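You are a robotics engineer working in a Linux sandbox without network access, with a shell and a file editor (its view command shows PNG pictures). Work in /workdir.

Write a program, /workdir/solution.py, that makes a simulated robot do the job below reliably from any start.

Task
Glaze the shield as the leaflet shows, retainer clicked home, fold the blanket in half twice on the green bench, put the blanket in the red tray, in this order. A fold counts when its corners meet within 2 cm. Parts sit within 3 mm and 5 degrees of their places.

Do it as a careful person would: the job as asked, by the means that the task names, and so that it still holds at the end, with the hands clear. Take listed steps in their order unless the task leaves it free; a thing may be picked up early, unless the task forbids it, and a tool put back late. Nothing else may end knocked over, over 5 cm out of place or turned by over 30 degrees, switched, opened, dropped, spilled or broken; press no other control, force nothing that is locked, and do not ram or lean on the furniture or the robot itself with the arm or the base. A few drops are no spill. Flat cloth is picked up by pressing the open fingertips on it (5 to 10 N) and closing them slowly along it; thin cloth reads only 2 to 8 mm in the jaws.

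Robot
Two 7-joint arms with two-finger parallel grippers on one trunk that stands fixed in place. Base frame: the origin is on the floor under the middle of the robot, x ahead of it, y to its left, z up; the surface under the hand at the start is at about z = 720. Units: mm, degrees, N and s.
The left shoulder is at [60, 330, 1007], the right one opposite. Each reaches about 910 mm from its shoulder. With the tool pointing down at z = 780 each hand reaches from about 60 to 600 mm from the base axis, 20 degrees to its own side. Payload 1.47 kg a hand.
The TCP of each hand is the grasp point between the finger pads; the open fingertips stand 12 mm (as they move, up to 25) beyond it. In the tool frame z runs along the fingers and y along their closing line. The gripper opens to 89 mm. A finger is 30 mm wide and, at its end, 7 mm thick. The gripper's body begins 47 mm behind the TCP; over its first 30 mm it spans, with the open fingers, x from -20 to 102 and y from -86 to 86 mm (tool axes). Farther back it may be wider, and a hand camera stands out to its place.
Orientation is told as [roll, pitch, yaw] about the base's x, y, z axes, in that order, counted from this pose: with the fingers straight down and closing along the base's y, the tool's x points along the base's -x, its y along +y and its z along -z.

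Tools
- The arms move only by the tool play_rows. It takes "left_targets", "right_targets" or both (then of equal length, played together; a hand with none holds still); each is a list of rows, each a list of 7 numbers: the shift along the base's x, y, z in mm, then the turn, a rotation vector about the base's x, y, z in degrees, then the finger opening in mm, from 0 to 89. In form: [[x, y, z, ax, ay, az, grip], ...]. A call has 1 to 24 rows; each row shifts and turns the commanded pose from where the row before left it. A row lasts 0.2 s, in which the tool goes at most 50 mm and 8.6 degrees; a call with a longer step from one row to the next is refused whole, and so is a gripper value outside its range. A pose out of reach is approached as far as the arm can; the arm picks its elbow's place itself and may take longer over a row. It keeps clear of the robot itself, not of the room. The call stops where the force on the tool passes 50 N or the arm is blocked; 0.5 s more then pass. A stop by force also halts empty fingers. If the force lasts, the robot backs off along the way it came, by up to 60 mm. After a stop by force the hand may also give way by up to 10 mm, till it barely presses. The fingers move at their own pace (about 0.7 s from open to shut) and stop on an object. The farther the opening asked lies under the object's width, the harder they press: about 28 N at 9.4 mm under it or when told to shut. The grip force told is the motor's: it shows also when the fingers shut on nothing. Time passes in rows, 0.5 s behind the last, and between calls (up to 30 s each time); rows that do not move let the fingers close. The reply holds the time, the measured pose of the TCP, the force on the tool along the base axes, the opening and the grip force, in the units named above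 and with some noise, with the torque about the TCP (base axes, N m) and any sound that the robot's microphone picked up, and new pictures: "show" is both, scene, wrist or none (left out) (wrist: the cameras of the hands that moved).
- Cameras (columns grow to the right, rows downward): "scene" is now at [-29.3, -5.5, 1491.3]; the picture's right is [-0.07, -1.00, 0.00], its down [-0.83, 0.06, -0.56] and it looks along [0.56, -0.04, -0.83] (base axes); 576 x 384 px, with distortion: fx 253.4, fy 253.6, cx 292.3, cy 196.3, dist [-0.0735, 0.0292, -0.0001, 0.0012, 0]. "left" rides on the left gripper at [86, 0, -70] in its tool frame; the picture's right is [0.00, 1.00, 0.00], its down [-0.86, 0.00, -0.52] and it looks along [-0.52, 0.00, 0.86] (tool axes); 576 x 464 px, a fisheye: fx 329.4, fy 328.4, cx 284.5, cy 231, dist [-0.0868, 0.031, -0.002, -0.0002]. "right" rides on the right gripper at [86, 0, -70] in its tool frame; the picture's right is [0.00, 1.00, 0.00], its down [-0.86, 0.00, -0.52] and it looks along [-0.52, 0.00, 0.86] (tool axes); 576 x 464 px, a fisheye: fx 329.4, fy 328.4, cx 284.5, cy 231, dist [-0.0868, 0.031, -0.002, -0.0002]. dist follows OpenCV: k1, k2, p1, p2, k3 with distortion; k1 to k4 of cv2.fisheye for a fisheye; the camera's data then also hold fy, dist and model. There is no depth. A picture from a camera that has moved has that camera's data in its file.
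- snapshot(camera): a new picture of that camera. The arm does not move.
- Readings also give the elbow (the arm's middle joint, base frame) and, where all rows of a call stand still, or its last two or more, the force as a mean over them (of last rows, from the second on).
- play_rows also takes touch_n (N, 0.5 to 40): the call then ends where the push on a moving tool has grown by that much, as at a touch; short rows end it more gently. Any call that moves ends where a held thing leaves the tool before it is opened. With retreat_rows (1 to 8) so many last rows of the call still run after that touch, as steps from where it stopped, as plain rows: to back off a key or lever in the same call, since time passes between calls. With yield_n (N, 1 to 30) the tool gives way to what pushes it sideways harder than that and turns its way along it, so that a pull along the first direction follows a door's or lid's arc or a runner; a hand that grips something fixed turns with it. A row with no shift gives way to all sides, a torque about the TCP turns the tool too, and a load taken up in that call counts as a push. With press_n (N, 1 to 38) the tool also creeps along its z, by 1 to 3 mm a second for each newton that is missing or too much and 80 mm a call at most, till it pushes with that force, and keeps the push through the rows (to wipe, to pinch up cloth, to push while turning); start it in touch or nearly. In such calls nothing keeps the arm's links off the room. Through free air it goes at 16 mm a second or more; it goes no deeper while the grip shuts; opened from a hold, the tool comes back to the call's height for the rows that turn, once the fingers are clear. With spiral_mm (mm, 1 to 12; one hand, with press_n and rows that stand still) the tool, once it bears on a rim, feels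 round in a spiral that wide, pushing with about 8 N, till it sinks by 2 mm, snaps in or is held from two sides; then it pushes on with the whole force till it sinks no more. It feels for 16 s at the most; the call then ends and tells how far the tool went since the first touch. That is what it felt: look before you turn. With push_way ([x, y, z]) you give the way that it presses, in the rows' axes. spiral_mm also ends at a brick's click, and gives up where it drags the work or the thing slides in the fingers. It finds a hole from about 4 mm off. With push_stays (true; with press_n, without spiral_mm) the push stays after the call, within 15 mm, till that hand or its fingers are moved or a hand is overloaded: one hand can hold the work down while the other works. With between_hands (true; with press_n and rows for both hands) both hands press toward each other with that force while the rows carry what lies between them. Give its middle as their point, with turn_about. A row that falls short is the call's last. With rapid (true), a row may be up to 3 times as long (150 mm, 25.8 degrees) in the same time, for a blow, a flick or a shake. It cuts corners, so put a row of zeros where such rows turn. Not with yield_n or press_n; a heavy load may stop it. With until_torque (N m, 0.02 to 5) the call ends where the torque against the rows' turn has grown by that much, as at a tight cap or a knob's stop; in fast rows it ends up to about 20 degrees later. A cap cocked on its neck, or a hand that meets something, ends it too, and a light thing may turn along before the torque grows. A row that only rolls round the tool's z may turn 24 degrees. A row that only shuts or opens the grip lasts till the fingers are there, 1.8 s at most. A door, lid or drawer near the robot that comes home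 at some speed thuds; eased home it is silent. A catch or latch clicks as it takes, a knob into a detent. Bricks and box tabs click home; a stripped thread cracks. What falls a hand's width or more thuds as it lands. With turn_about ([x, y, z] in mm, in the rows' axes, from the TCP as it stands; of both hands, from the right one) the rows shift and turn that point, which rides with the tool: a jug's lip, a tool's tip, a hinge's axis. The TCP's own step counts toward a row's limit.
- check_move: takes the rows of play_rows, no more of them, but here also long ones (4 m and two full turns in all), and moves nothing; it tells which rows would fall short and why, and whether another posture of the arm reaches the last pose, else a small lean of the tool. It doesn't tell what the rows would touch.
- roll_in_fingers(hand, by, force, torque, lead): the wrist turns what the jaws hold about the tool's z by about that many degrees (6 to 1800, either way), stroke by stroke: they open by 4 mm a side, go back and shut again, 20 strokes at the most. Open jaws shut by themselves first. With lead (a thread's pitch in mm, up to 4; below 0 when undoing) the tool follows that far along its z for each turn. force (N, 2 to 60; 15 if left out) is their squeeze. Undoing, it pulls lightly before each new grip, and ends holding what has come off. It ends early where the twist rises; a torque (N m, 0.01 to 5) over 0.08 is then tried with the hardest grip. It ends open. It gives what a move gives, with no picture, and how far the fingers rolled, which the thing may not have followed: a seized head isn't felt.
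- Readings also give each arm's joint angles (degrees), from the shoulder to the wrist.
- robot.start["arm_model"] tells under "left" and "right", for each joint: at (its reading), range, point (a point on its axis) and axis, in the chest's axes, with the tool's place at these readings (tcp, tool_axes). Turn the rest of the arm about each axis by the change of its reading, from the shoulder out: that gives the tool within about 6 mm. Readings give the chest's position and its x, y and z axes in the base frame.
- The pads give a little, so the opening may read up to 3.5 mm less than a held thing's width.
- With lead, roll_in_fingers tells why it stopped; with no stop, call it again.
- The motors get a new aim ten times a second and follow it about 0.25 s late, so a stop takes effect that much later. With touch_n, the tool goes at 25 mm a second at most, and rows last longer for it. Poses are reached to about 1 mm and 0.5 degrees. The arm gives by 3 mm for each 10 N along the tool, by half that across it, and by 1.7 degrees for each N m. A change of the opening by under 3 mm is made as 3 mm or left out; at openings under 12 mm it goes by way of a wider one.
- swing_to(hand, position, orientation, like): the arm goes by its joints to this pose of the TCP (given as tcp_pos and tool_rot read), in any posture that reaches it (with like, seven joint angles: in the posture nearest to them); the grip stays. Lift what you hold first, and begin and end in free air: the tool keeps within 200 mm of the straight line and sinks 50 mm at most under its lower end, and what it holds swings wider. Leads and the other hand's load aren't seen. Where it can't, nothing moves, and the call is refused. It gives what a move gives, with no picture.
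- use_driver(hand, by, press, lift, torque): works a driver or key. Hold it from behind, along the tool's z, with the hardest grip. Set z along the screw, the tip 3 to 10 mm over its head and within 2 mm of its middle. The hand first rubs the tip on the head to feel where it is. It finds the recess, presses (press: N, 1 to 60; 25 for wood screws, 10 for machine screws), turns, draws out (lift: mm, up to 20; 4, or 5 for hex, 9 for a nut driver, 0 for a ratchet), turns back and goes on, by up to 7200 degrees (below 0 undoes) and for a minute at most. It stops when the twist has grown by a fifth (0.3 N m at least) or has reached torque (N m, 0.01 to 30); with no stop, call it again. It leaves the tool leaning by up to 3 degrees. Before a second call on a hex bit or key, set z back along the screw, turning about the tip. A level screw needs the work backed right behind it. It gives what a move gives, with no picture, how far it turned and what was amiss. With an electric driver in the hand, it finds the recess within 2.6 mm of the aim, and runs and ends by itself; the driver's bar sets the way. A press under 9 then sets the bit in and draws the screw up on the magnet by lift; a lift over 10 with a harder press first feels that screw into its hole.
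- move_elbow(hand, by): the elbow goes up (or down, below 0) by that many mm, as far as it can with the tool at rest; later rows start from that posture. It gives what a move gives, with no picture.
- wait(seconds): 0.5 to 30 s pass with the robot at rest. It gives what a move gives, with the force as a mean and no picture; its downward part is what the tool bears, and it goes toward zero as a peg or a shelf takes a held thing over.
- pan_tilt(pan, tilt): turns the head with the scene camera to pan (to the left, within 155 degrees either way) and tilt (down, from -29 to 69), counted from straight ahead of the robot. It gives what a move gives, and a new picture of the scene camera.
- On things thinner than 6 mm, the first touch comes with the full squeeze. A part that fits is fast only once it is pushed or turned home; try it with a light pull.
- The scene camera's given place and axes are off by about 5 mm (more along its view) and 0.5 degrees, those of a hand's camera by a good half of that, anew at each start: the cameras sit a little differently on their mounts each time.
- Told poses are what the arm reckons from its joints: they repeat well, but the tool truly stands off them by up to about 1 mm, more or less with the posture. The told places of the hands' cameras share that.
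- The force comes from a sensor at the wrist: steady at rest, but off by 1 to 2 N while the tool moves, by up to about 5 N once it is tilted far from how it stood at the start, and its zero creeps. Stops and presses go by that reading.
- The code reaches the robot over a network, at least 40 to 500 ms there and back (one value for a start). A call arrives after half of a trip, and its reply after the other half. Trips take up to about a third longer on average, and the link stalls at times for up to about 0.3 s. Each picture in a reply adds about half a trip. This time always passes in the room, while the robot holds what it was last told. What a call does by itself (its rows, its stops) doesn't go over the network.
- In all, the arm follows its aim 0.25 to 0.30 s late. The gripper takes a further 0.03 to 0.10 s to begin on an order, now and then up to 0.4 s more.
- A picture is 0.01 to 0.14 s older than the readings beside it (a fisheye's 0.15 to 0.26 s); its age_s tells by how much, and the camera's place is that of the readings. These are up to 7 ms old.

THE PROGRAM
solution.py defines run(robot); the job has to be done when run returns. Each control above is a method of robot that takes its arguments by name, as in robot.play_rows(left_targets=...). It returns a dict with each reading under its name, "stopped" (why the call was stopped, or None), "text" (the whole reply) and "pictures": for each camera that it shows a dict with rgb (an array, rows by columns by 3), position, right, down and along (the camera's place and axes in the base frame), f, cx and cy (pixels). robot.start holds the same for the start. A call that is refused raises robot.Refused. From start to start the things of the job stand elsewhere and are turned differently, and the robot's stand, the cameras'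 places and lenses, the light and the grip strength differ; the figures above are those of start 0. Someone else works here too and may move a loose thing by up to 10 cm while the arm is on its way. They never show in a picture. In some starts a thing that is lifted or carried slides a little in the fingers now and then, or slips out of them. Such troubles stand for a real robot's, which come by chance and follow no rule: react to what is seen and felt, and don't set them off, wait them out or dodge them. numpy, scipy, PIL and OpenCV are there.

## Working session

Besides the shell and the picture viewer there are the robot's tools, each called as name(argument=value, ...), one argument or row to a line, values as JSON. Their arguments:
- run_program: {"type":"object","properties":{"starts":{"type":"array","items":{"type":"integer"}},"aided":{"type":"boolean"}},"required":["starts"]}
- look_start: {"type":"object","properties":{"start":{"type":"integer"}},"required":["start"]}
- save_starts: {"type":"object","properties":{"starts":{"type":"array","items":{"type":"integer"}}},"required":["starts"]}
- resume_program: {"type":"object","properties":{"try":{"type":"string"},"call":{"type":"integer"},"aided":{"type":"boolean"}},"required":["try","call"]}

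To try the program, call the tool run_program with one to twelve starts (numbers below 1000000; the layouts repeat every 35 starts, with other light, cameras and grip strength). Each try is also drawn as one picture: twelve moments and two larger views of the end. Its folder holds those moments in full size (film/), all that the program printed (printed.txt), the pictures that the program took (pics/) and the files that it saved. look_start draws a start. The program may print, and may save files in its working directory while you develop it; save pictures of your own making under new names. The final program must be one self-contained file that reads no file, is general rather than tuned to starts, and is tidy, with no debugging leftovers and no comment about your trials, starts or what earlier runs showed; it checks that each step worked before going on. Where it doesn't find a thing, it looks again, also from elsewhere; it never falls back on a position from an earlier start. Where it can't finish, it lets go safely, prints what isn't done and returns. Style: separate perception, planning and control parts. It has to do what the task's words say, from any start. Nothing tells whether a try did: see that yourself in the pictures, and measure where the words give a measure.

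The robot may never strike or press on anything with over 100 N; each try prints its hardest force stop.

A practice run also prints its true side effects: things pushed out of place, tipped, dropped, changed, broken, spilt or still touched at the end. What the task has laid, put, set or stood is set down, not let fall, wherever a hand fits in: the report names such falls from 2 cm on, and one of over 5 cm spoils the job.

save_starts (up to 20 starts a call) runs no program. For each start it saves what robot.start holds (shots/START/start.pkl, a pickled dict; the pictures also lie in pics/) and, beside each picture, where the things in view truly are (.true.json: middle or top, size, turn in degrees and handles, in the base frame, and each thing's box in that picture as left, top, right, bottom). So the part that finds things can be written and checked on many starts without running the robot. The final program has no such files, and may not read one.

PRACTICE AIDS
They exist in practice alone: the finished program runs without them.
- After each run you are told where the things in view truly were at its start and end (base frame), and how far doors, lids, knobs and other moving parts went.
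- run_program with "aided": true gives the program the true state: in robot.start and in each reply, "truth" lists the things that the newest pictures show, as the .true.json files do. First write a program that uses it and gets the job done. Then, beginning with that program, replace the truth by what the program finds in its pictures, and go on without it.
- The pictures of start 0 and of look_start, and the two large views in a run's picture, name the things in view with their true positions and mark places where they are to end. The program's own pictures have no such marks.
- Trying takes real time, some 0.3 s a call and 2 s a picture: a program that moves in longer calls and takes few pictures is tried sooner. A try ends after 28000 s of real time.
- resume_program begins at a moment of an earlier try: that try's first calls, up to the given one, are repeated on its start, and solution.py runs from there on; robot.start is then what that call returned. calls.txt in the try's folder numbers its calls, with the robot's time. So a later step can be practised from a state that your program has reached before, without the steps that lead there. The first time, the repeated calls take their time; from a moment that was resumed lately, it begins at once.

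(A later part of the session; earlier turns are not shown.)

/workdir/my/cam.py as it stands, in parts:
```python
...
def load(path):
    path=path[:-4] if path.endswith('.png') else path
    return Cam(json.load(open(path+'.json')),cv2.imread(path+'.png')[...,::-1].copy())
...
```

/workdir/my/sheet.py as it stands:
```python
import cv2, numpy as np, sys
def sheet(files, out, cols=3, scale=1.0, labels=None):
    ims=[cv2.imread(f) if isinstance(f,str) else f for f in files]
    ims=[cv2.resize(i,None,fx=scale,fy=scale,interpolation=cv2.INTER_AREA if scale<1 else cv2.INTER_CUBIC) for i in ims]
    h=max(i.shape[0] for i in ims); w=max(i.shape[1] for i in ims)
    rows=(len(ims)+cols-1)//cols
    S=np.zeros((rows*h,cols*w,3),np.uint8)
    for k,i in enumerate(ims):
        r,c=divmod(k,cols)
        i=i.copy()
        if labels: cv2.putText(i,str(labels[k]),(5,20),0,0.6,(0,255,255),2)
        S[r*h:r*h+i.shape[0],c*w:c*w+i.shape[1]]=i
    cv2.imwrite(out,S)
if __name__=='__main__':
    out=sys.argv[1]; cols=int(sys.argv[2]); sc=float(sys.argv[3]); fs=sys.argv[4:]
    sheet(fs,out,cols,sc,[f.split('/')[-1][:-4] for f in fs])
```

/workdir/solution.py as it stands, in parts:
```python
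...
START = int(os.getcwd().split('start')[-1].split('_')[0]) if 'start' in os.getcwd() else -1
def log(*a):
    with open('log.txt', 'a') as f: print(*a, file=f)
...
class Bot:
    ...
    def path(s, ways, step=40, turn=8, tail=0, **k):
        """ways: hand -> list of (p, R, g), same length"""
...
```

```bash
cd /workdir; cat > src/a_head.py <<'E'
from collections import namedtuple

import cv2
import numpy as np
from scipy import ndimage, optimize
from scipy.spatial.transform import Rotation

BENCH_Z = 720.0
HANDS = ("left", "right")
SIDE = {"left": 1, "right": -1}
OTHER = {"left": "right", "right": "left"}


class Trouble(Exception):
    """A step that did not work and cannot be put right."""


def note(*words):
    pass


# ---------------------------------------------------------------- geometry

def unit(v):
    v = np.asarray(v, float)
    return v / max(np.linalg.norm(v), 1e-9)


def heading(v):
    return float(np.degrees(np.arctan2(v[1], v[0])))


def towards(degrees):
    return np.array([np.cos(np.radians(degrees)), np.sin(np.radians(degrees))])


def across(v):
    return np.array([-v[1], v[0]])


def wrap(angle, period=360.0):
    return (angle + period / 2) % period - period / 2


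def at(xy, z):
    return np.array([xy[0], xy[1], z], float)


def turn(rotvec):
    return Rotation.from_rotvec(rotvec, degrees=True).as_matrix()


TOOL_DOWN = np.diag([-1.0, 1.0, -1.0])


class Pose(namedtuple("Pose", "p yaw lean")):
    """A TCP place, the turn about the fingers (not wrapped) and the fingers' lean from straight down."""

    def __new__(cls, p, yaw, lean=(0.0, 0.0)):
        return super().__new__(cls, np.array(p, float), float(yaw), np.array(lean, float))

    @property
    def axes(self):
        return turn([self.lean[1], -self.lean[0], 0]) @ turn([0, 0, self.yaw]) @ TOOL_DOWN

    def shifted(self, dx=0.0, dy=0.0, dz=0.0):
        return Pose(self.p + [dx, dy, dz], self.yaw, self.lean)

    def with_z(self, z):
        return Pose(at(self.p, z), self.yaw, self.lean)

    def blend(self, other, share):
        return Pose(*(a + (b - a) * share for a, b in zip(self, other)))

E
cat > src/b_cam.py <<'E'

# -------------------------------------------------------------- perception

class Grid:
    """A level window on the bench, as a picture whose rows run along `ahead` and columns to its left."""

    def __init__(self, centre, half, step, yaw=0.0):
        self.centre, self.step = np.array(centre[:2], float), step
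        self.axes = np.array([towards(yaw), towards(yaw + 90)])
        self.shape = tuple(2 * int(round(h / step)) + 1 for h in np.broadcast_to(half, 2))
        self.middle = (np.array(self.shape) - 1) / 2
        self.xy = self.place(np.moveaxis(np.indices(self.shape), 0, -1))

    def place(self, cell):
        return self.centre + ((np.asarray(cell, float) - self.middle) * self.step) @ self.axes

    def cell(self, xy):
        return (np.asarray(xy, float)[..., :2] - self.centre) @ self.axes.T / self.step + self.middle

    def points(self, z):
        return np.dstack([self.xy, np.full(self.shape, float(z))])


class View:
    """One picture with its camera model."""

    def __init__(self, picture):
        self.rgb = np.asarray(picture["rgb"], np.float32)
        self.origin = np.array(picture["position"], float)
        u, _, vt = np.linalg.svd(np.array([picture["right"], picture["down"], picture["along"]], float))
        self.axes = u @ vt
        self.focal = np.array([picture["f"], picture.get("fy", picture["f"])], float)
        self.centre = np.array([picture["cx"], picture["cy"]], float)
        self.dist = np.array(picture.get("dist", np.zeros(5)), float)
        self.fisheye = picture.get("model") == "fisheye"

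    def project(self, points):
        x, y, z = np.moveaxis((np.asarray(points, float) - self.origin) @ self.axes.T, -1, 0)
        k = self.dist
        if self.fisheye:
            r = np.hypot(x, y) + 1e-9
            t = np.minimum(np.arctan2(r, z), 1.5)
            gain = t * (1 + t ** 2 * (k[0] + t ** 2 * (k[1] + t ** 2 * (k[2] + t ** 2 * k[3])))) / r
            flat = x * gain, y * gain
        else:
            x, y = (np.clip(v / np.maximum(z, 1e-3), -2, 2) for v in (x, y))
            r2 = x * x + y * y
            gain = 1 + r2 * (k[0] + r2 * (k[1] + r2 * k[4]))
            flat = (x * gain + 2 * k[2] * x * y + k[3] * (r2 + 2 * x * x),
                    y * gain + 2 * k[3] * x * y + k[2] * (r2 + 2 * y * y))
        return np.stack(flat, -1) * self.focal + self.centre

    def sample(self, points, image=None):
        """The picture's values at a 2-d array of points; zero outside the picture."""
        uv = self.project(points).astype(np.float32)
        return cv2.remap(self.rgb if image is None else image, uv[..., 0], uv[..., 1], cv2.INTER_LINEAR)

    def top(self, grid, z):
        return self.sample(grid.points(z))


def hues(rgb, blur=0.8):
    """Log ratios of red to green and of green to blue, and the brightness."""
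    soft = cv2.GaussianBlur(rgb, (0, 0), blur) + 3.0
    logs = np.log(soft)
    return logs[..., 0] - logs[..., 1], logs[..., 1] - logs[..., 2], soft.max(-1)


def colour_classes(rgb):
    """Masks of the bench's, the blanket's, the tray's, the mat's and the retainer's colours."""
    rg, gb, bright = hues(rgb)
    lit = bright > 22
    green = lit & (rg < 0.02) & (gb > 0.14) & (gb < 0.6)
    if green.sum() > 0.03 * green.size:
        rg = rg - np.clip(np.median(rg[green]) + 0.13, -0.1, 0.1)
        gb = gb - np.clip(np.median(gb[green]) - 0.31, -0.1, 0.1)
    yellow = lit & (gb > 0.75) & (rg < 0.42) & (gb > 0.45 + 2.2 * rg)
    red = lit & (rg > 0.75) & (gb < 0.62 * rg)
    mat = lit & (rg > 0.36) & (rg <= 0.75) & (gb < 0.62 * rg)
    cloth = lit & (rg > 0.2) & (rg + gb > 0.56) & ~yellow & ~red & ~mat
    bench = lit & (rg <= 0.2) & (gb - rg > 0.22) & (gb < 0.75)
    return dict(bench=bench, cloth=cloth, red=red, mat=mat, yellow=yellow)


def disc(radius):
    size = 2 * int(round(radius)) + 1
    return cv2.getStructuringElement(cv2.MORPH_ELLIPSE, (size, size))


def largest_blob(mask):
    labels, count = ndimage.label(mask)
    if not count:
        return mask
    return labels == 1 + np.argmax(np.bincount(labels.ravel())[1:])

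E
cat > src/c_ctl.py <<'E'

# ----------------------------------------------------------------- control

def shoulder(hand):
    return np.array([60.0, 330.0 * SIDE[hand], 1007.0])


def bearing(hand, p):
    return heading(np.asarray(p[:2]) - shoulder(hand)[:2])


def lean_to_reach(hand, p, least=0.0):
    """The smallest outward lean of the fingers that leaves the elbow some bend at this place."""
    out = np.asarray(p, float) - shoulder(hand)
    angles = np.radians(np.arange(least, 85.0))
    wrist = np.hypot(np.linalg.norm(out[:2]) - 247 * np.sin(angles) - 76 * np.cos(angles),
                     out[2] + 247 * np.cos(angles) - 76 * np.sin(angles))
    index = np.argmax(wrist <= 625) if wrist.min() <= 625 else np.argmin(wrist)
    return unit(out[:2]) * np.degrees(angles[index])


def middle_yaw(hand, p):
    """The yaw at which the last joint stands in the middle of its range."""
    return bearing(hand, p) + 180 * SIDE[hand]


def tip_reach(opening):
    """How far the fingertips stand beyond the TCP."""
    return float(np.interp(opening, [0, 15, 30, 50, 70, 89], [24.3, 24.8, 24.7, 22.6, 18.6, 12.0]))


class Hands:
    """Moves the arms by absolute poses and keeps the newest readings."""

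    def __init__(self, robot):
        self.robot, self.reply = robot, robot.start
        self.grip = {hand: float(np.clip(self.width(hand), 0, 89)) for hand in HANDS}

    def width(self, hand):
        return float(self.reply[hand + "_grip_width"])

    def force(self, hand):
        return np.array(self.reply[hand + "_force"], float)

    def pose(self, hand):
        p = np.array(self.reply[hand + "_tcp_pos"], float)
        axes = Rotation.from_euler("xyz", self.reply[hand + "_tool_rot"], degrees=True).as_matrix() @ TOOL_DOWN
        lean = unit(axes[:2, 2]) * np.degrees(np.arccos(np.clip(-axes[2, 2], -1, 1)))
        yaw = heading((turn([-lean[1], lean[0], 0]) @ axes @ TOOL_DOWN)[:, 0])
        about = middle_yaw(hand, p) + SIDE[hand] * self.reply[hand + "_joint angles"][6]
        return Pose(p, about + wrap(yaw - about), lean)

    def choose_yaw(self, hand, p, yaw, period=180.0, near=None, room=155.0):
        """Of the yaws that grip alike, the nearest one that the last joint can reach."""
        middle = middle_yaw(hand, p)
        near = self.pose(hand).yaw if near is None else near
        options = middle + wrap(yaw - middle, period) + period * np.arange(-4, 5)
        return float(min(options, key=lambda v: abs(v - near) + 100 * max(0, abs(v - middle) - room)))

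    def play(self, rows, **options):
        self.reply = self.robot.play_rows(**{hand + "_targets": [[float(v) for v in row] for row in rows[hand]]
                                             for hand in rows}, **options)
        for hand in rows:
            self.grip[hand] = float(rows[hand][-1][6])
        return self.reply["stopped"]

    def follow(self, ways, step=45.0, twist=8.4, grips=None, rest=0, **options):
        """Takes the hands together through their lists of poses; returns why it stopped, if it did."""
        grips = {**self.grip, **(grips or {})}
        now = {hand: self.pose(hand) for hand in ways}
        rows = {hand: [] for hand in ways}
        for goals in zip(*ways.values()):
            goals = dict(zip(ways, goals))
            count = int(np.ceil(max(max(np.linalg.norm(goals[h].p - now[h].p) / step,
                                        np.hypot(goals[h].yaw - now[h].yaw,
                                                 np.linalg.norm(goals[h].lean - now[h].lean)) / twist,
                                        0.5) for h in ways)))
            while True:
                leg = {h: self._rows(now[h], goals[h], count, grips[h]) for h in ways}
                if max(np.linalg.norm(row[3:6]) for h in ways for row in leg[h]) <= twist + 0.1:
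                    break
                count += 1
            for hand in ways:
                rows[hand] += leg[hand]
            now = goals
        for hand in ways:
            rows[hand] += [[0] * 6 + [grips[hand]]] * rest
        for first in range(0, len(rows[hand]), 24):
            stopped = self.play({h: rows[h][first:first + 24] for h in ways}, **options)
            if stopped:
                return stopped
        return None

    @staticmethod
    def _rows(start, goal, count, grip):
        poses = [start.blend(goal, k / count) for k in range(count + 1)]
        return [[*(b.p - a.p), *Rotation.from_matrix(b.axes @ a.axes.T).as_rotvec(degrees=True), grip]
                for a, b in zip(poses, poses[1:])]

    def go(self, hand, *poses, grip=None, **options):
        return self.follow({hand: poses}, grips=None if grip is None else {hand: grip}, **options)

    def hurry(self, hand, *poses, **options):
        """A quicker move for an empty hand in free air."""
        return self.go(hand, *poses, step=75.0, twist=20.0, rapid=True, **options)

    def swing(self, hand, pose):
        """Goes to a pose with the elbow up and the last joint on the side that the pose's yaw asks for."""
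        like = [-SIDE[hand] * bearing(hand, pose.p), 10, 0, 110, 0, 60,
                SIDE[hand] * (pose.yaw - middle_yaw(hand, pose.p))]
        angles = Rotation.from_matrix(pose.axes @ TOOL_DOWN).as_euler("xyz", degrees=True)
        self.reply = self.robot.swing_to(hand=hand, position=[float(v) for v in pose.p],
                                         orientation=[float(v) for v in angles], like=[float(v) for v in like])

    def set_grip(self, grips, rate=100.0, rest=1, **options):
        count = int(np.ceil(max(abs(grips[h] - self.grip[h]) for h in grips) / rate)) or 1
        return self.play({h: [[0] * 6 + [g] for g in [*np.linspace(self.grip[h], grips[h], count + 1)[1:]]
                              + [grips[h]] * rest] for h in grips}, **options)

    def rest(self, hand, rows=2):
        return self.play({hand: [[0] * 6 + [self.grip[hand]]] * rows})

    def look(self, camera):
        return View(self.robot.snapshot(camera=camera)["pictures"][camera])

E
cat > src/dev.py <<'E'

# ---- development aids
import os, time, traceback, pickle
np.set_printoptions(precision=1, suppress=True, linewidth=220)
T0 = time.time()
try: START = int(os.getcwd().split('start')[-1].split('_')[0])
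except Exception: START = -1
def note(*a):
    with open('log.txt', 'a') as f: print(*[('%.2f' % v if isinstance(v, (float, np.floating)) else v) for v in a], file=f)
class Spy:
    def __init__(s, robot): s._r = robot; s.start = robot.start; s.Refused = robot.Refused; s.n = 0; s.truth = robot.start.get('truth', []); s.t = robot.start['time_s']; s.seen = {}; s.keep(s.truth); s.nv = 0
    def keep(s, tr):
        for n in {t['name'] for t in tr}: s.seen[n] = [t for t in tr if t['name'] == n]
    def __getattr__(s, name):
        def call(**k):
            t0 = time.time(); r = getattr(s._r, name)(**k); s.n += 1
            if 'truth' in r: s.truth = r['truth']; s.keep(s.truth)
            hs = [h for h in HANDS if h + '_targets' in k or k.get('hand') == h]
            line = '#%d %s %s t=%s w=%.0f(+%.0f)' % (s.n, name, {a: b for a, b in k.items() if not a.endswith('targets') and a not in ('position', 'orientation', 'like')}, r.get('time_s'), time.time() - T0, time.time() - t0)
            for h in hs:
                if h + '_tcp_pos' in r:
                    line += '\n    %s n=%d p%s r%s F%s w%s/%s q%s' % (h[0], len(k.get(h + '_targets', [])), r[h + '_tcp_pos'], r[h + '_tool_rot'], r[h + '_force'], r[h + '_grip_width'], r[h + '_gripper_force'], np.round(r[h + '_joint angles']).astype(int))
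            if r.get('stopped'): line += '\n    STOP ' + r['stopped'][:200]
            extra = [l for l in r.get('text', '').split('\n') if l and not l.startswith(('left_', 'right_', 'chest', 'head', 'time_s', 'left joints', 'right joints', 'stopped'))]
            if extra: line += '\n    TEXT ' + ' | '.join(extra)[:400]
            for t in r.get('truth', []):
                if t['name'] == 'blanket' and getattr(s, 'cl', None) != t['own_corners']:
                    s.cl = t['own_corners']; line += '\n    cloth %s %s %s' % (np.array(t['own_corners']).astype(int).tolist(), t['lies_open'], t['top_z'])
            with open('calls.log', 'a') as f: print(line, file=f)
            for c, p in r.get('pictures', {}).items():
                s.nv += 1
                d = {a: (np.asarray(b).tolist()) for a, b in p.items() if a != 'rgb'}
                d['truth'] = r.get('truth'); d['reading'] = {a: b for a, b in r.items() if a.startswith(('left_', 'right_'))}
                os.makedirs('v', exist_ok=True)
                import json; json.dump(d, open('v/%03d_%s.json' % (s.n, c), 'w')); cv2.imwrite('v/%03d_%s.png' % (s.n, c), np.asarray(p['rgb'])[..., ::-1])
            return r
        return call
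    def get(s, name): return s.seen.get(name, [])
    def corners(s): return np.array(s.get('blanket')[0]['own_corners'])
    def shield(s):
        t = s.get('blanket tray')[0]['top']; return np.array([t[0] + 96, t[1] + 725.])
def guarded(fn):
    def run(robot):
        try: fn(Spy(robot))
        except BaseException: note('CRASH', traceback.format_exc())
    return run
E
cat > src/ex4.py <<'E'

class Outline:
    def __init__(self, view, grid, allowed=None):
        self.grid = grid; self.top = view.top(grid, BENCH_Z + 2)
        c = colour_classes(self.top)
        m = c['cloth'] if allowed is None else c['cloth'] & allowed
        m = cv2.morphologyEx(m.astype(np.uint8), cv2.MORPH_OPEN, disc(1)) > 0
        self.mask = ndimage.binary_fill_holes(largest_blob(m)); self.bench = c['bench']
        cs = cv2.findContours(self.mask.astype(np.uint8), cv2.RETR_EXTERNAL, cv2.CHAIN_APPROX_NONE)[0]
        self.rim = grid.place(max(cs, key=len)[:, 0, ::-1])
    def corner(self, tip, r=45):
        near = np.linalg.norm(self.grid.xy - tip, axis=-1) < r
        return unit(self.grid.xy[near & self.mask].mean(0) - tip), 360 * (near & self.mask).sum() / near.sum(), 360 * (near & self.bench).sum() / near.sum()
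    def save(self, name, marks=()):
        im = self.top.astype(np.uint8)[..., ::-1].copy()
        for p in self.grid.cell(self.rim).astype(int): im[p[0], p[1]] = (255, 255, 0)
        for m in marks: cv2.circle(im, tuple(int(v) for v in self.grid.cell(m)[::-1]), 4, (255, 0, 255), 1)
        cv2.imwrite(name, im[::-1, ::-1])

def peek(H, h, xy, z, yaw=None, grip=45):
    """camera above xy"""
    yaw = H.choose_yaw(h, xy, 0, 360, room=170) if yaw is None else yaw
    p = at(xy + towards(yaw) * (86 - 0.3 * (z + 70 - 720)), z)
    lean = lean_to_reach(h, p)
    H.hurry(h, Pose(p, yaw, lean), grip=grip, rest=2)
    return H.look(h)

def pinch(H, h, tip, d, inside=32, opening=45, press=7):
    g = tip + d * inside
    yaw = H.choose_yaw(h, g, heading(d) - 90)
    H.hurry(h, Pose(at(g, 830), yaw), grip=opening, rest=1)
    H.go(h, Pose(at(g, 752), yaw), step=30)
    H.go(h, Pose(at(g, 738), yaw), step=5, touch_n=3)
    gs = list(np.linspace(opening, 0, 8)[1:]) + [0, 0]
    H.play({h: [[0, 0, 0.01, 0, 0, 0, v] for v in gs]}, press_n=press)
    H.go(h, H.pose(h).shifted(dz=40), step=20)
    note('pinch', h, g, 'w', H.width(h), H.robot.corners().astype(int).tolist())
    return H.width(h) > 0.8

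def pinch_retry(H, h, tip, d, **k):
    for i in range(3):
        if pinch(H, h, tip, d, **k): return True
        H.set_grip({h: 45}); k['inside'] = k.get('inside', 32) + 6
    raise Trouble('pinch')

def reach(h, p, yaw, least=0): return Pose(p, yaw, lean_to_reach(h, p, least))

def experiment(robot):
    H = Hands(robot); S = robot.shield(); yc = S[1] - 355; x0 = S[0] - 361
    grid = Grid([x0 + 220, yc], (260, 300), 1.5)
    allowed = (grid.xy[..., 1] < S[1] - 125) & (grid.xy[..., 0] > x0)
    H.swing('left', Pose([380, 380, 1050], 90)); H.swing('right', Pose([400, -150, 1100], 0))
    c = np.array(robot.get('blanket')[0]['centre'][:2])
    o = Outline(peek(H, 'right', c, 1080), grid, allowed)
    best = None
    for t in o.rim[::3]:
        d, a, b = o.corner(t)
        if np.linalg.norm(t - shoulder('right')[:2]) < 690 and a + b > 330 and t[1] > S[1] - 590 + 45 and (best is None or a < best[0]): best = (a, t, d)
    a, t, d = best; o.save('o1.png', [t, *robot.corners()]); note('first', t, a)
    pinch_retry(H, 'right', t, d)
    xm = x0 + 130; y = H.pose('right').yaw; y = H.choose_yaw('right', [xm, yc], y, 1, room=120)
    H.go('right', reach('right', [xm, yc + 100, 1000], y), reach('right', [xm, yc + 130, 1290], y), rest=3); H.look('scene')
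    note('hang P', robot.corners().astype(int).tolist(), H.pose('right').p)
    H.go('right', reach('right', [xm, yc + 130, 1230], y), reach('right', [xm, yc - 260, 880], y), step=35)
    o = Outline(peek(H, 'left', np.array([xm, yc + 40]), 960, yaw=H.choose_yaw('left', [xm, yc], -45, 360, room=180) if False else 0), grid, allowed)
    t = o.rim[np.argmax(np.linalg.norm(o.rim - [xm, yc - 200], axis=1) * (o.rim[:, 1] > yc - 100))]; d, a, b = o.corner(t); o.save('o2.png', [t, *robot.corners()]); note('A', t, a, robot.corners().astype(int).tolist())
    pinch_retry(H, 'left', t, d)
    diag = START % 2 == 0
    if diag:
        H.set_grip({'right': 45}); H.hurry('right', Pose([400, yc - 300, 1050], -20))
        y = H.choose_yaw('left', [xm, yc], H.pose('left').yaw, 1, room=120)
        H.go('left', reach('left', [xm, yc - 60, 1000], y), reach('left', [xm, yc - 130, 1290], y), rest=3); H.look('scene')
        note('hang A', robot.corners().astype(int).tolist(), H.pose('left').p)
        H.go('left', reach('left', [xm, yc - 130, 1230], y), reach('left', [xm, yc + 230, 900], y), step=35)
        o = Outline(peek(H, 'right', np.array([xm, yc - 80]), 960, yaw=0), grid, allowed)
        t = o.rim[np.argmax(np.linalg.norm(o.rim - [xm, yc + 200], axis=1) * (o.rim[:, 1] < yc + 100))]; d, a, b = o.corner(t); o.save('o3.png', [t, *robot.corners()]); note('C', t, a, robot.corners().astype(int).tolist())
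        pinch_retry(H, 'right', t, d)
    def stretch_lay(tag, span, hang):
        span = min(span, 430)
        ys = {h: H.choose_yaw(h, [xm + 100, yc + SIDE[h] * 200], H.pose(h).yaw, 1, room=140) for h in HANDS}
        xs = x0 + 330
        P = lambda h, x, z, s: reach(h, [x, yc + SIDE[h] * s / 2, z], ys[h])
        H.follow({h: [P(h, xs - 60, 950, span - 80), P(h, xs - 40, 760 + hang + 40, span - 10)] for h in HANDS}, rest=2)
        H.follow({h: [P(h, xs - 40, 760 + hang + 40, span + 70)] for h in HANDS}, step=5, touch_n=3)
        span = H.pose('left').p[1] - H.pose('right').p[1]
        H.rest('left'); H.look('scene')
        note(tag, 'stretched', span, H.force('left'), H.force('right'), robot.corners().astype(int).tolist())
        span -= 6
        H.follow({h: [P(h, xs, 755 + hang, span), P(h, xs - 30, 715 + hang, span), P(h, x0 + 60, 790, span), P(h, x0 + 35, 760, span)] for h in HANDS}, step=35); H.look('scene')
        note(tag, 'laid', robot.corners().astype(int).tolist(), robot.get('blanket')[0]['lies_open'])
    stretch_lay('one', 400 if diag else 330, 270 if diag else 330)
    H.set_grip({'right': 45}); H.hurry('right', H.pose('right').with_z(900))
    o = Outline(peek(H, 'right', np.array([x0 + 230, yc - 40]), 1080, yaw=0), grid, allowed)
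    t = o.rim[np.argmax(o.rim[:, 0] * (np.abs(o.rim[:, 1] - yc) < 200))]; d, a, b = o.corner(t); o.save('o4.png', [t, *robot.corners()]); note('B', t, a, robot.corners().astype(int).tolist())
    v = [dict(), dict(inside=55), dict(inside=55, press=3), dict(inside=12, opening=50), dict(inside=45, opening=30, press=4), dict(inside=36, press=3)][(START // 2) % 6] if diag else {}
    note('variant', v)
    pinch_retry(H, 'right', t, d, **v)
    H.go('right', H.pose('right').shifted(dz=60)); H.look('right')
    note('lifted', robot.corners().astype(int).tolist())
    stretch_lay('two', 260, 350)
    H.set_grip({'right': 45, 'left': 45}); H.follow({h: [H.pose(h).with_z(900)] for h in HANDS})
    H.hurry('left', Pose([380, 380, 1050], 90))
    o = Outline(peek(H, 'right', np.array([x0 + 200, yc]), 1200, yaw=0), grid, allowed); o.save('o5.png', robot.corners())
    note('end', robot.corners().astype(int).tolist(), robot.get('blanket')[0]['lies_open'])
run = guarded(experiment)
E
cat src/a_head.py src/b_cam.py src/c_ctl.py src/dev.py src/ex4.py > solution.py; python3 -c "import solution"; cat > my/segtest.py <<'E'
import sys; sys.path.insert(0,'/workdir'); sys.path.insert(0,'/workdir/my')
import solution as s, pickle, numpy as np, cv2
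from sheet import sheet
ims=[]
for k in range(0,35,3):
    st=pickle.load(open(f'/workdir/shots/{k}/start.pkl','rb'))
    v=s.View(st['pictures']['right']); c=s.colour_classes(v.rgb); im=v.rgb.astype(np.uint8)[...,::-1]//2
    for n,col in dict(bench=(0,120,0),cloth=(0,140,255),red=(0,0,255),mat=(255,0,255),yellow=(0,255,255)).items(): im[c[n]]=col
    ims.append(im)
sheet(ims,'/workdir/my/a.png',4,0.7)
E
python3 my/segtest.py
```

```text
(no output)
```

View /workdir/my/a.png

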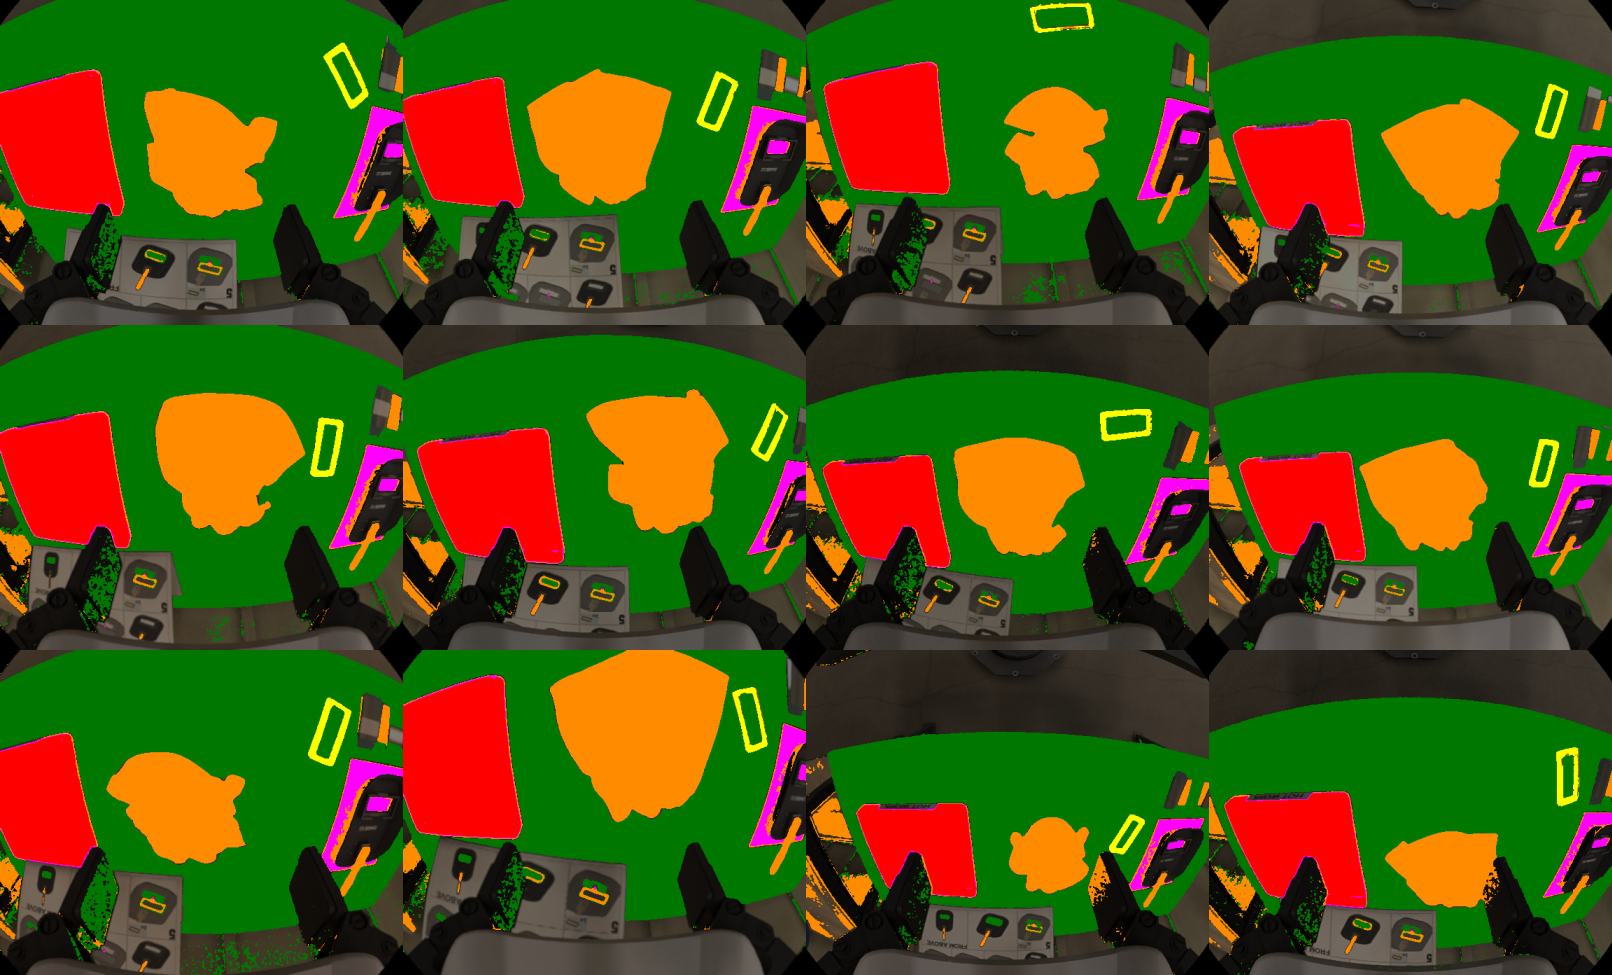

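```bash
cd /workdir; python3 - <<'E'
s=open('src/b_cam.py').read()
s=s.replace("""        gb = gb - np.clip(np.median(gb[green]) - 0.31, -0.1, 0.1)
""","""        gb = gb - np.clip(np.median(gb[green]) - 0.31, -0.1, 0.1)
        lit = bright > np.where(rg > 0.2, 0.55, 0.35) * np.median(bright[green])
""")
open('src/b_cam.py','w').write(s)
E
cat src/a_head.py src/b_cam.py src/c_ctl.py src/dev.py src/ex4.py > solution.py; python3 -c "import solution"
```

```text
(no output)
```

run_program(
  starts=[0,2,4,6,8,10,1,3,5,9],
  aided=true,
)

```text
start 0: the program ran to its end; ended at 125 s after 59 calls; force stops 0; side effects: none; picture: runs/007_start0/film.png
truly, at the start (base frame, mm): cover lens middle [377.0, 225.0, 733.0], turned -5.0 degrees; cover lens middle [385.0, 390.0, 733.0], turned 0.0 degrees; filter lens middle [394.0, 313.0, 733.0], turned -3.0 degrees; lens retainer middle [421.0, 121.0, 726.0], turned 42.0 degrees; blanket middle [597.0, -117.0, 742.0], its own corners [[621.0, -40.0, 721.0], [708.0, -153.0, 722.0], [467.0, -163.0, 721.0], [516.0, -3.0, 721.0]], 23% lying open; green bench top [645.0, -20.0, 720.0], turned -90.0 degrees; blanket tray top [560.0, -410.0, 724.0], turned -90.0 degrees; red tray middle [560.0, -410.0, 737.0], turned -90.0 degrees; hand shield middle [656.0, 315.0, 744.0], turned -90.0 degrees
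truly, at the end (base frame, mm): cover lens middle [377.0, 225.0, 733.0], turned -5.0 degrees; cover lens middle [385.0, 390.0, 733.0], turned 0.0 degrees; filter lens middle [394.0, 313.0, 733.0], turned -3.0 degrees; lens retainer middle [426.0, 122.0, 726.0], turned 43.0 degrees; blanket middle [414.0, -57.0, 727.0], its own corners [[550.0, -223.0, 721.0], [349.0, -225.0, 724.0], [295.0, 121.0, 721.0], [480.0, 123.0, 722.0]], 55% lying open; green bench top [645.0, -20.0, 720.0], turned -90.0 degrees; blanket tray top [560.0, -410.0, 724.0], turned -90.0 degrees; hand shield middle [656.0, 315.0, 744.0], turned -90.0 degrees

start 2: the program ran to its end; ended at 125 s after 60 calls; force stops 0; side effects: none; picture: runs/007_start2/film.png
truly, at the start (base frame, mm): cover lens middle [441.0, 328.0, 733.0], turned 0.0 degrees; cover lens middle [437.0, 484.0, 733.0], turned -4.0 degrees; filter lens middle [443.0, 403.0, 733.0], turned 4.0 degrees; lens retainer middle [491.0, 211.0, 726.0], turned 3.0 degrees; blanket middle [612.0, -17.0, 739.0], its own corners [[651.0, 53.0, 721.0], [747.0, -46.0, 721.0], [519.0, -109.0, 721.0], [543.0, 121.0, 722.0]], 33% lying open; green bench top [695.0, 80.0, 720.0], turned -90.0 degrees; blanket tray top [610.0, -310.0, 724.0], turned -90.0 degrees; hand shield middle [706.0, 415.0, 744.0], turned -90.0 degrees
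truly, at the end (base frame, mm): cover lens middle [441.0, 328.0, 733.0], turned 0.0 degrees; cover lens middle [437.0, 484.0, 733.0], turned -4.0 degrees; filter lens middle [443.0, 403.0, 733.0], turned 4.0 degrees; lens retainer middle [499.0, 210.0, 726.0], turned -4.0 degrees; blanket middle [498.0, 68.0, 726.0], its own corners [[686.0, 178.0, 721.0], [340.0, 207.0, 721.0], [426.0, -98.0, 723.0], [651.0, -134.0, 737.0]], 64% lying open; green bench top [695.0, 80.0, 720.0], turned -90.0 degrees; blanket tray top [610.0, -310.0, 724.0], turned -90.0 degrees; hand shield middle [706.0, 415.0, 744.0], turned -90.0 degrees

start 4: the program ran to its end; ended at 144 s after 66 calls; force stops 0; side effects: none; picture: runs/007_start4/film.png
truly, at the start (base frame, mm): cover lens middle [387.0, 315.0, 733.0], turned 0.0 degrees; cover lens middle [385.0, 490.0, 733.0], turned 0.0 degrees; filter lens middle [380.0, 410.0, 733.0], turned 6.0 degrees; lens retainer middle [453.0, 227.0, 726.0], turned -166.0 degrees; blanket middle [548.0, -16.0, 741.0], its own corners [[566.0, 42.0, 721.0], [659.0, -49.0, 726.0], [458.0, -101.0, 721.0], [420.0, 114.0, 722.0]], 33% lying open; green bench top [645.0, 80.0, 720.0], turned -90.0 degrees; blanket tray top [560.0, -310.0, 724.0], turned -90.0 degrees; red tray middle [560.0, -310.0, 737.0], turned -90.0 degrees; hand shield middle [656.0, 415.0, 744.0], turned -90.0 degrees
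truly, at the end (base frame, mm): cover lens middle [387.0, 315.0, 733.0], turned 0.0 degrees; cover lens middle [385.0, 490.0, 733.0], turned 0.0 degrees; filter lens middle [380.0, 410.0, 733.0], turned 6.0 degrees; lens retainer middle [453.0, 227.0, 726.0], turned -166.0 degrees; blanket middle [449.0, 72.0, 725.0], its own corners [[625.0, 249.0, 722.0], [331.0, 185.0, 739.0], [334.0, -128.0, 722.0], [552.0, -111.0, 723.0]], 71% lying open; green bench top [645.0, 80.0, 720.0], turned -90.0 degrees; blanket tray top [560.0, -310.0, 724.0], turned -90.0 degrees; hand shield middle [656.0, 415.0, 744.0], turned -90.0 degrees

start 6: the program ran to its end; ended at 109 s after 60 calls; force stops 0; side effects: none; picture: runs/007_start6/film.png
truly, at the start (base frame, mm): cover lens middle [385.0, 270.0, 733.0], turned 0.0 degrees; cover lens middle [376.0, 446.0, 733.0], turned 9.0 degrees; filter lens middle [389.0, 351.0, 733.0], turned 7.0 degrees; lens retainer middle [341.0, -7.0, 726.0], turned 102.0 degrees; blanket middle [607.0, -4.0, 742.0], its own corners [[641.0, 69.0, 721.0], [724.0, -49.0, 721.0], [550.0, -108.0, 721.0], [536.0, 102.0, 721.0]], 24% lying open; blanket tray top [560.0, -360.0, 724.0], turned -90.0 degrees; hand shield middle [656.0, 365.0, 744.0], turned -90.0 degrees; red tray middle [560.0, -360.0, 737.0], turned -90.0 degrees
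truly, at the end (base frame, mm): cover lens middle [385.0, 270.0, 733.0], turned 0.0 degrees; cover lens middle [376.0, 446.0, 733.0], turned 9.0 degrees; filter lens middle [389.0, 351.0, 733.0], turned 7.0 degrees; lens retainer middle [311.0, -3.0, 726.0], turned 95.0 degrees; blanket middle [362.0, 20.0, 736.0], its own corners [[341.0, 159.0, 730.0], [320.0, 140.0, 762.0], [362.0, -46.0, 723.0], [340.0, -152.0, 724.0]], 24% lying open; green bench top [645.0, 30.0, 720.0], turned -90.0 degrees; blanket tray top [560.0, -360.0, 724.0], turned -90.0 degrees; hand shield middle [656.0, 365.0, 744.0], turned -90.0 degrees

start 8: the program ran to its end; ended at 134 s after 59 calls; force stops 0; side effects: spatter blanket is still touched; picture: runs/007_start8/film.png
truly, at the start (base frame, mm): cover lens middle [485.0, 270.0, 733.0], turned 0.0 degrees; cover lens middle [488.0, 443.0, 733.0], turned 0.0 degrees; filter lens middle [488.0, 348.0, 733.0], turned 3.0 degrees; lens retainer middle [495.0, 165.0, 726.0], turned 4.0 degrees; blanket middle [649.0, -25.0, 738.0], its own corners [[675.0, 23.0, 721.0], [769.0, -68.0, 725.0], [571.0, -74.0, 721.0], [516.0, 112.0, 721.0]], 34% lying open; green bench top [745.0, 30.0, 720.0], turned -90.0 degrees; blanket tray top [660.0, -360.0, 724.0], turned -90.0 degrees; hand shield middle [756.0, 365.0, 744.0], turned -90.0 degrees
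truly, at the end (base frame, mm): cover lens middle [485.0, 270.0, 733.0], turned 0.0 degrees; cover lens middle [488.0, 443.0, 733.0], turned 0.0 degrees; filter lens middle [488.0, 348.0, 733.0], turned 3.0 degrees; lens retainer middle [496.0, 164.0, 726.0], turned 4.0 degrees; blanket middle [456.0, 1.0, 725.0], its own corners [[687.0, 26.0, 724.0], [399.0, 219.0, 721.0], [461.0, -112.0, 721.0], [393.0, -179.0, 733.0]], 57% lying open; green bench top [745.0, 30.0, 720.0], turned -90.0 degrees; blanket tray top [660.0, -360.0, 724.0], turned -90.0 degrees; hand shield middle [756.0, 365.0, 744.0], turned -90.0 degrees; red tray middle [660.0, -360.0, 737.0], turned -90.0 degrees; leaflet middle [951.0, -266.0, 853.0], turned -96.0 degrees

start 10: the program ran to its end; ended at 152 s after 71 calls; force stops 0; side effects: none; picture: runs/007_start10/film.png
truly, at the start (base frame, mm): cover lens middle [378.0, 319.0, 733.0], turned -13.0 degrees; cover lens middle [380.0, 490.0, 733.0], turned 14.0 degrees; filter lens middle [392.0, 407.0, 733.0], turned 4.0 degrees; lens retainer middle [427.0, 229.0, 726.0], turned -1.0 degrees; blanket middle [518.0, -18.0, 742.0], its own corners [[548.0, 44.0, 721.0], [640.0, -63.0, 721.0], [426.0, -76.0, 721.0], [472.0, 95.0, 721.0]], 25% lying open; green bench top [645.0, 80.0, 720.0], turned -90.0 degrees; blanket tray top [560.0, -310.0, 724.0], turned -90.0 degrees; hand shield middle [656.0, 415.0, 744.0], turned -90.0 degrees; red tray middle [560.0, -310.0, 737.0], turned -90.0 degrees
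truly, at the end (base frame, mm): cover lens middle [378.0, 319.0, 733.0], turned -13.0 degrees; cover lens middle [380.0, 490.0, 733.0], turned 14.0 degrees; filter lens middle [392.0, 407.0, 733.0], turned 4.0 degrees; lens retainer middle [429.0, 233.0, 726.0], turned -1.0 degrees; blanket middle [409.0, -87.0, 738.0], its own corners [[287.0, -166.0, 721.0], [504.0, -118.0, 725.0], [350.0, -139.0, 729.0], [534.0, -112.0, 752.0]], 20% lying open; green bench top [645.0, 80.0, 720.0], turned -90.0 degrees; blanket tray top [583.0, -224.0, 724.0], turned -114.0 degrees; hand shield middle [656.0, 415.0, 744.0], turned -90.0 degrees

start 1: the program ran to its end; ended at 100 s after 48 calls; force stops 0; side effects: none; picture: runs/007_start1/film.png
truly, at the start (base frame, mm): cover lens middle [433.0, 214.0, 733.0], turned 7.0 degrees; cover lens middle [437.0, 389.0, 733.0], turned -3.0 degrees; filter lens middle [435.0, 305.0, 733.0], turned 0.0 degrees; lens retainer middle [488.0, 111.0, 726.0], turned -4.0 degrees; blanket middle [554.0, -92.0, 741.0], its own corners [[569.0, -10.0, 721.0], [670.0, -113.0, 721.0], [469.0, -205.0, 721.0], [435.0, -8.0, 722.0]], 27% lying open; green bench top [695.0, -20.0, 720.0], turned -90.0 degrees; blanket tray top [610.0, -410.0, 724.0], turned -90.0 degrees; hand shield middle [706.0, 315.0, 744.0], turned -90.0 degrees
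truly, at the end (base frame, mm): cover lens middle [433.0, 214.0, 733.0], turned 7.0 degrees; cover lens middle [437.0, 389.0, 733.0], turned -3.0 degrees; filter lens middle [435.0, 305.0, 733.0], turned 0.0 degrees; lens retainer middle [488.0, 111.0, 726.0], turned -4.0 degrees; blanket middle [516.0, -13.0, 729.0], its own corners [[380.0, -192.0, 728.0], [409.0, 132.0, 723.0], [525.0, 78.0, 721.0], [635.0, -122.0, 721.0]], 54% lying open; green bench top [695.0, -20.0, 720.0], turned -90.0 degrees; blanket tray top [610.0, -410.0, 724.0], turned -90.0 degrees; hand shield middle [706.0, 315.0, 744.0], turned -90.0 degrees

start 3: the program ran to its end; ended at 88 s after 47 calls; force stops 0; side effects: none; picture: runs/007_start3/film.png
truly, at the start (base frame, mm): cover lens middle [397.0, 322.0, 733.0], turned 0.0 degrees; cover lens middle [378.0, 491.0, 733.0], turned -3.0 degrees; filter lens middle [385.0, 405.0, 733.0], turned 0.0 degrees; lens retainer middle [469.0, 208.0, 726.0], turned -16.0 degrees; blanket middle [582.0, -11.0, 739.0], its own corners [[601.0, 52.0, 721.0], [700.0, -44.0, 724.0], [485.0, -77.0, 721.0], [461.0, 114.0, 721.0]], 32% lying open; green bench top [645.0, 80.0, 720.0], turned -90.0 degrees; blanket tray top [560.0, -310.0, 724.0], turned -90.0 degrees; hand shield middle [656.0, 415.0, 744.0], turned -90.0 degrees; red tray middle [560.0, -310.0, 737.0], turned -90.0 degrees
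truly, at the end (base frame, mm): cover lens middle [397.0, 322.0, 733.0], turned 0.0 degrees; cover lens middle [378.0, 491.0, 733.0], turned -3.0 degrees; filter lens middle [385.0, 405.0, 733.0], turned 0.0 degrees; lens retainer middle [469.0, 208.0, 726.0], turned -15.0 degrees; blanket middle [416.0, 82.0, 730.0], its own corners [[470.0, 239.0, 721.0], [351.0, 221.0, 721.0], [351.0, -103.0, 732.0], [593.0, 3.0, 721.0]], 54% lying open; green bench top [645.0, 80.0, 720.0], turned -90.0 degrees; blanket tray top [560.0, -310.0, 724.0], turned -90.0 degrees; hand shield middle [656.0, 415.0, 744.0], turned -90.0 degrees

start 5: the program ran to its end; ended at 102 s after 47 calls; force stops 0; side effects: none; picture: runs/007_start5/film.png
truly, at the start (base frame, mm): cover lens middle [389.0, 227.0, 733.0], turned 1.0 degrees; cover lens middle [379.0, 389.0, 733.0], turned 8.0 degrees; filter lens middle [390.0, 299.0, 733.0], turned -3.0 degrees; lens retainer middle [560.0, 156.0, 726.0], turned 0.0 degrees; blanket middle [512.0, -114.0, 742.0], its own corners [[534.0, -61.0, 721.0], [631.0, -139.0, 721.0], [427.0, -201.0, 721.0], [432.0, -4.0, 721.0]], 25% lying open; green bench top [645.0, -20.0, 720.0], turned -90.0 degrees; blanket tray top [560.0, -410.0, 724.0], turned -90.0 degrees; red tray middle [560.0, -410.0, 737.0], turned -90.0 degrees; hand shield middle [656.0, 315.0, 744.0], turned -90.0 degrees
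truly, at the end (base frame, mm): cover lens middle [389.0, 227.0, 733.0], turned 1.0 degrees; cover lens middle [379.0, 389.0, 733.0], turned 8.0 degrees; filter lens middle [390.0, 299.0, 733.0], turned -3.0 degrees; lens retainer middle [560.0, 156.0, 726.0], turned 0.0 degrees; blanket middle [379.0, -37.0, 727.0], its own corners [[470.0, 185.0, 721.0], [308.0, 125.0, 721.0], [323.0, -187.0, 747.0], [528.0, -175.0, 751.0]], 56% lying open; green bench top [645.0, -20.0, 720.0], turned -90.0 degrees; blanket tray top [560.0, -410.0, 724.0], turned -90.0 degrees; hand shield middle [656.0, 315.0, 744.0], turned -90.0 degrees

start 9: the program ran to its end; ended at 108 s after 47 calls; force stops 0; side effects: none; picture: runs/007_start9/film.png
truly, at the start (base frame, mm): cover lens middle [477.0, 271.0, 733.0], turned -3.0 degrees; cover lens middle [477.0, 445.0, 733.0], turned 0.0 degrees; filter lens middle [483.0, 358.0, 733.0], turned 3.0 degrees; lens retainer middle [496.0, 159.0, 726.0], turned -8.0 degrees; blanket middle [637.0, -27.0, 740.0], its own corners [[658.0, 48.0, 721.0], [754.0, -53.0, 721.0], [529.0, -105.0, 721.0], [545.0, 89.0, 722.0]], 29% lying open; green bench top [745.0, 30.0, 720.0], turned -90.0 degrees; blanket tray top [660.0, -360.0, 724.0], turned -90.0 degrees; hand shield middle [756.0, 365.0, 744.0], turned -90.0 degrees; red tray middle [660.0, -360.0, 737.0], turned -90.0 degrees
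truly, at the end (base frame, mm): cover lens middle [477.0, 271.0, 733.0], turned -3.0 degrees; cover lens middle [477.0, 445.0, 733.0], turned 0.0 degrees; filter lens middle [483.0, 358.0, 733.0], turned 3.0 degrees; lens retainer middle [500.0, 154.0, 726.0], turned -5.0 degrees; blanket middle [478.0, 15.0, 731.0], its own corners [[545.0, 223.0, 723.0], [409.0, 161.0, 721.0], [425.0, -140.0, 737.0], [656.0, -119.0, 742.0]], 51% lying open; green bench top [745.0, 30.0, 720.0], turned -90.0 degrees; blanket tray top [660.0, -360.0, 724.0], turned -90.0 degrees
```

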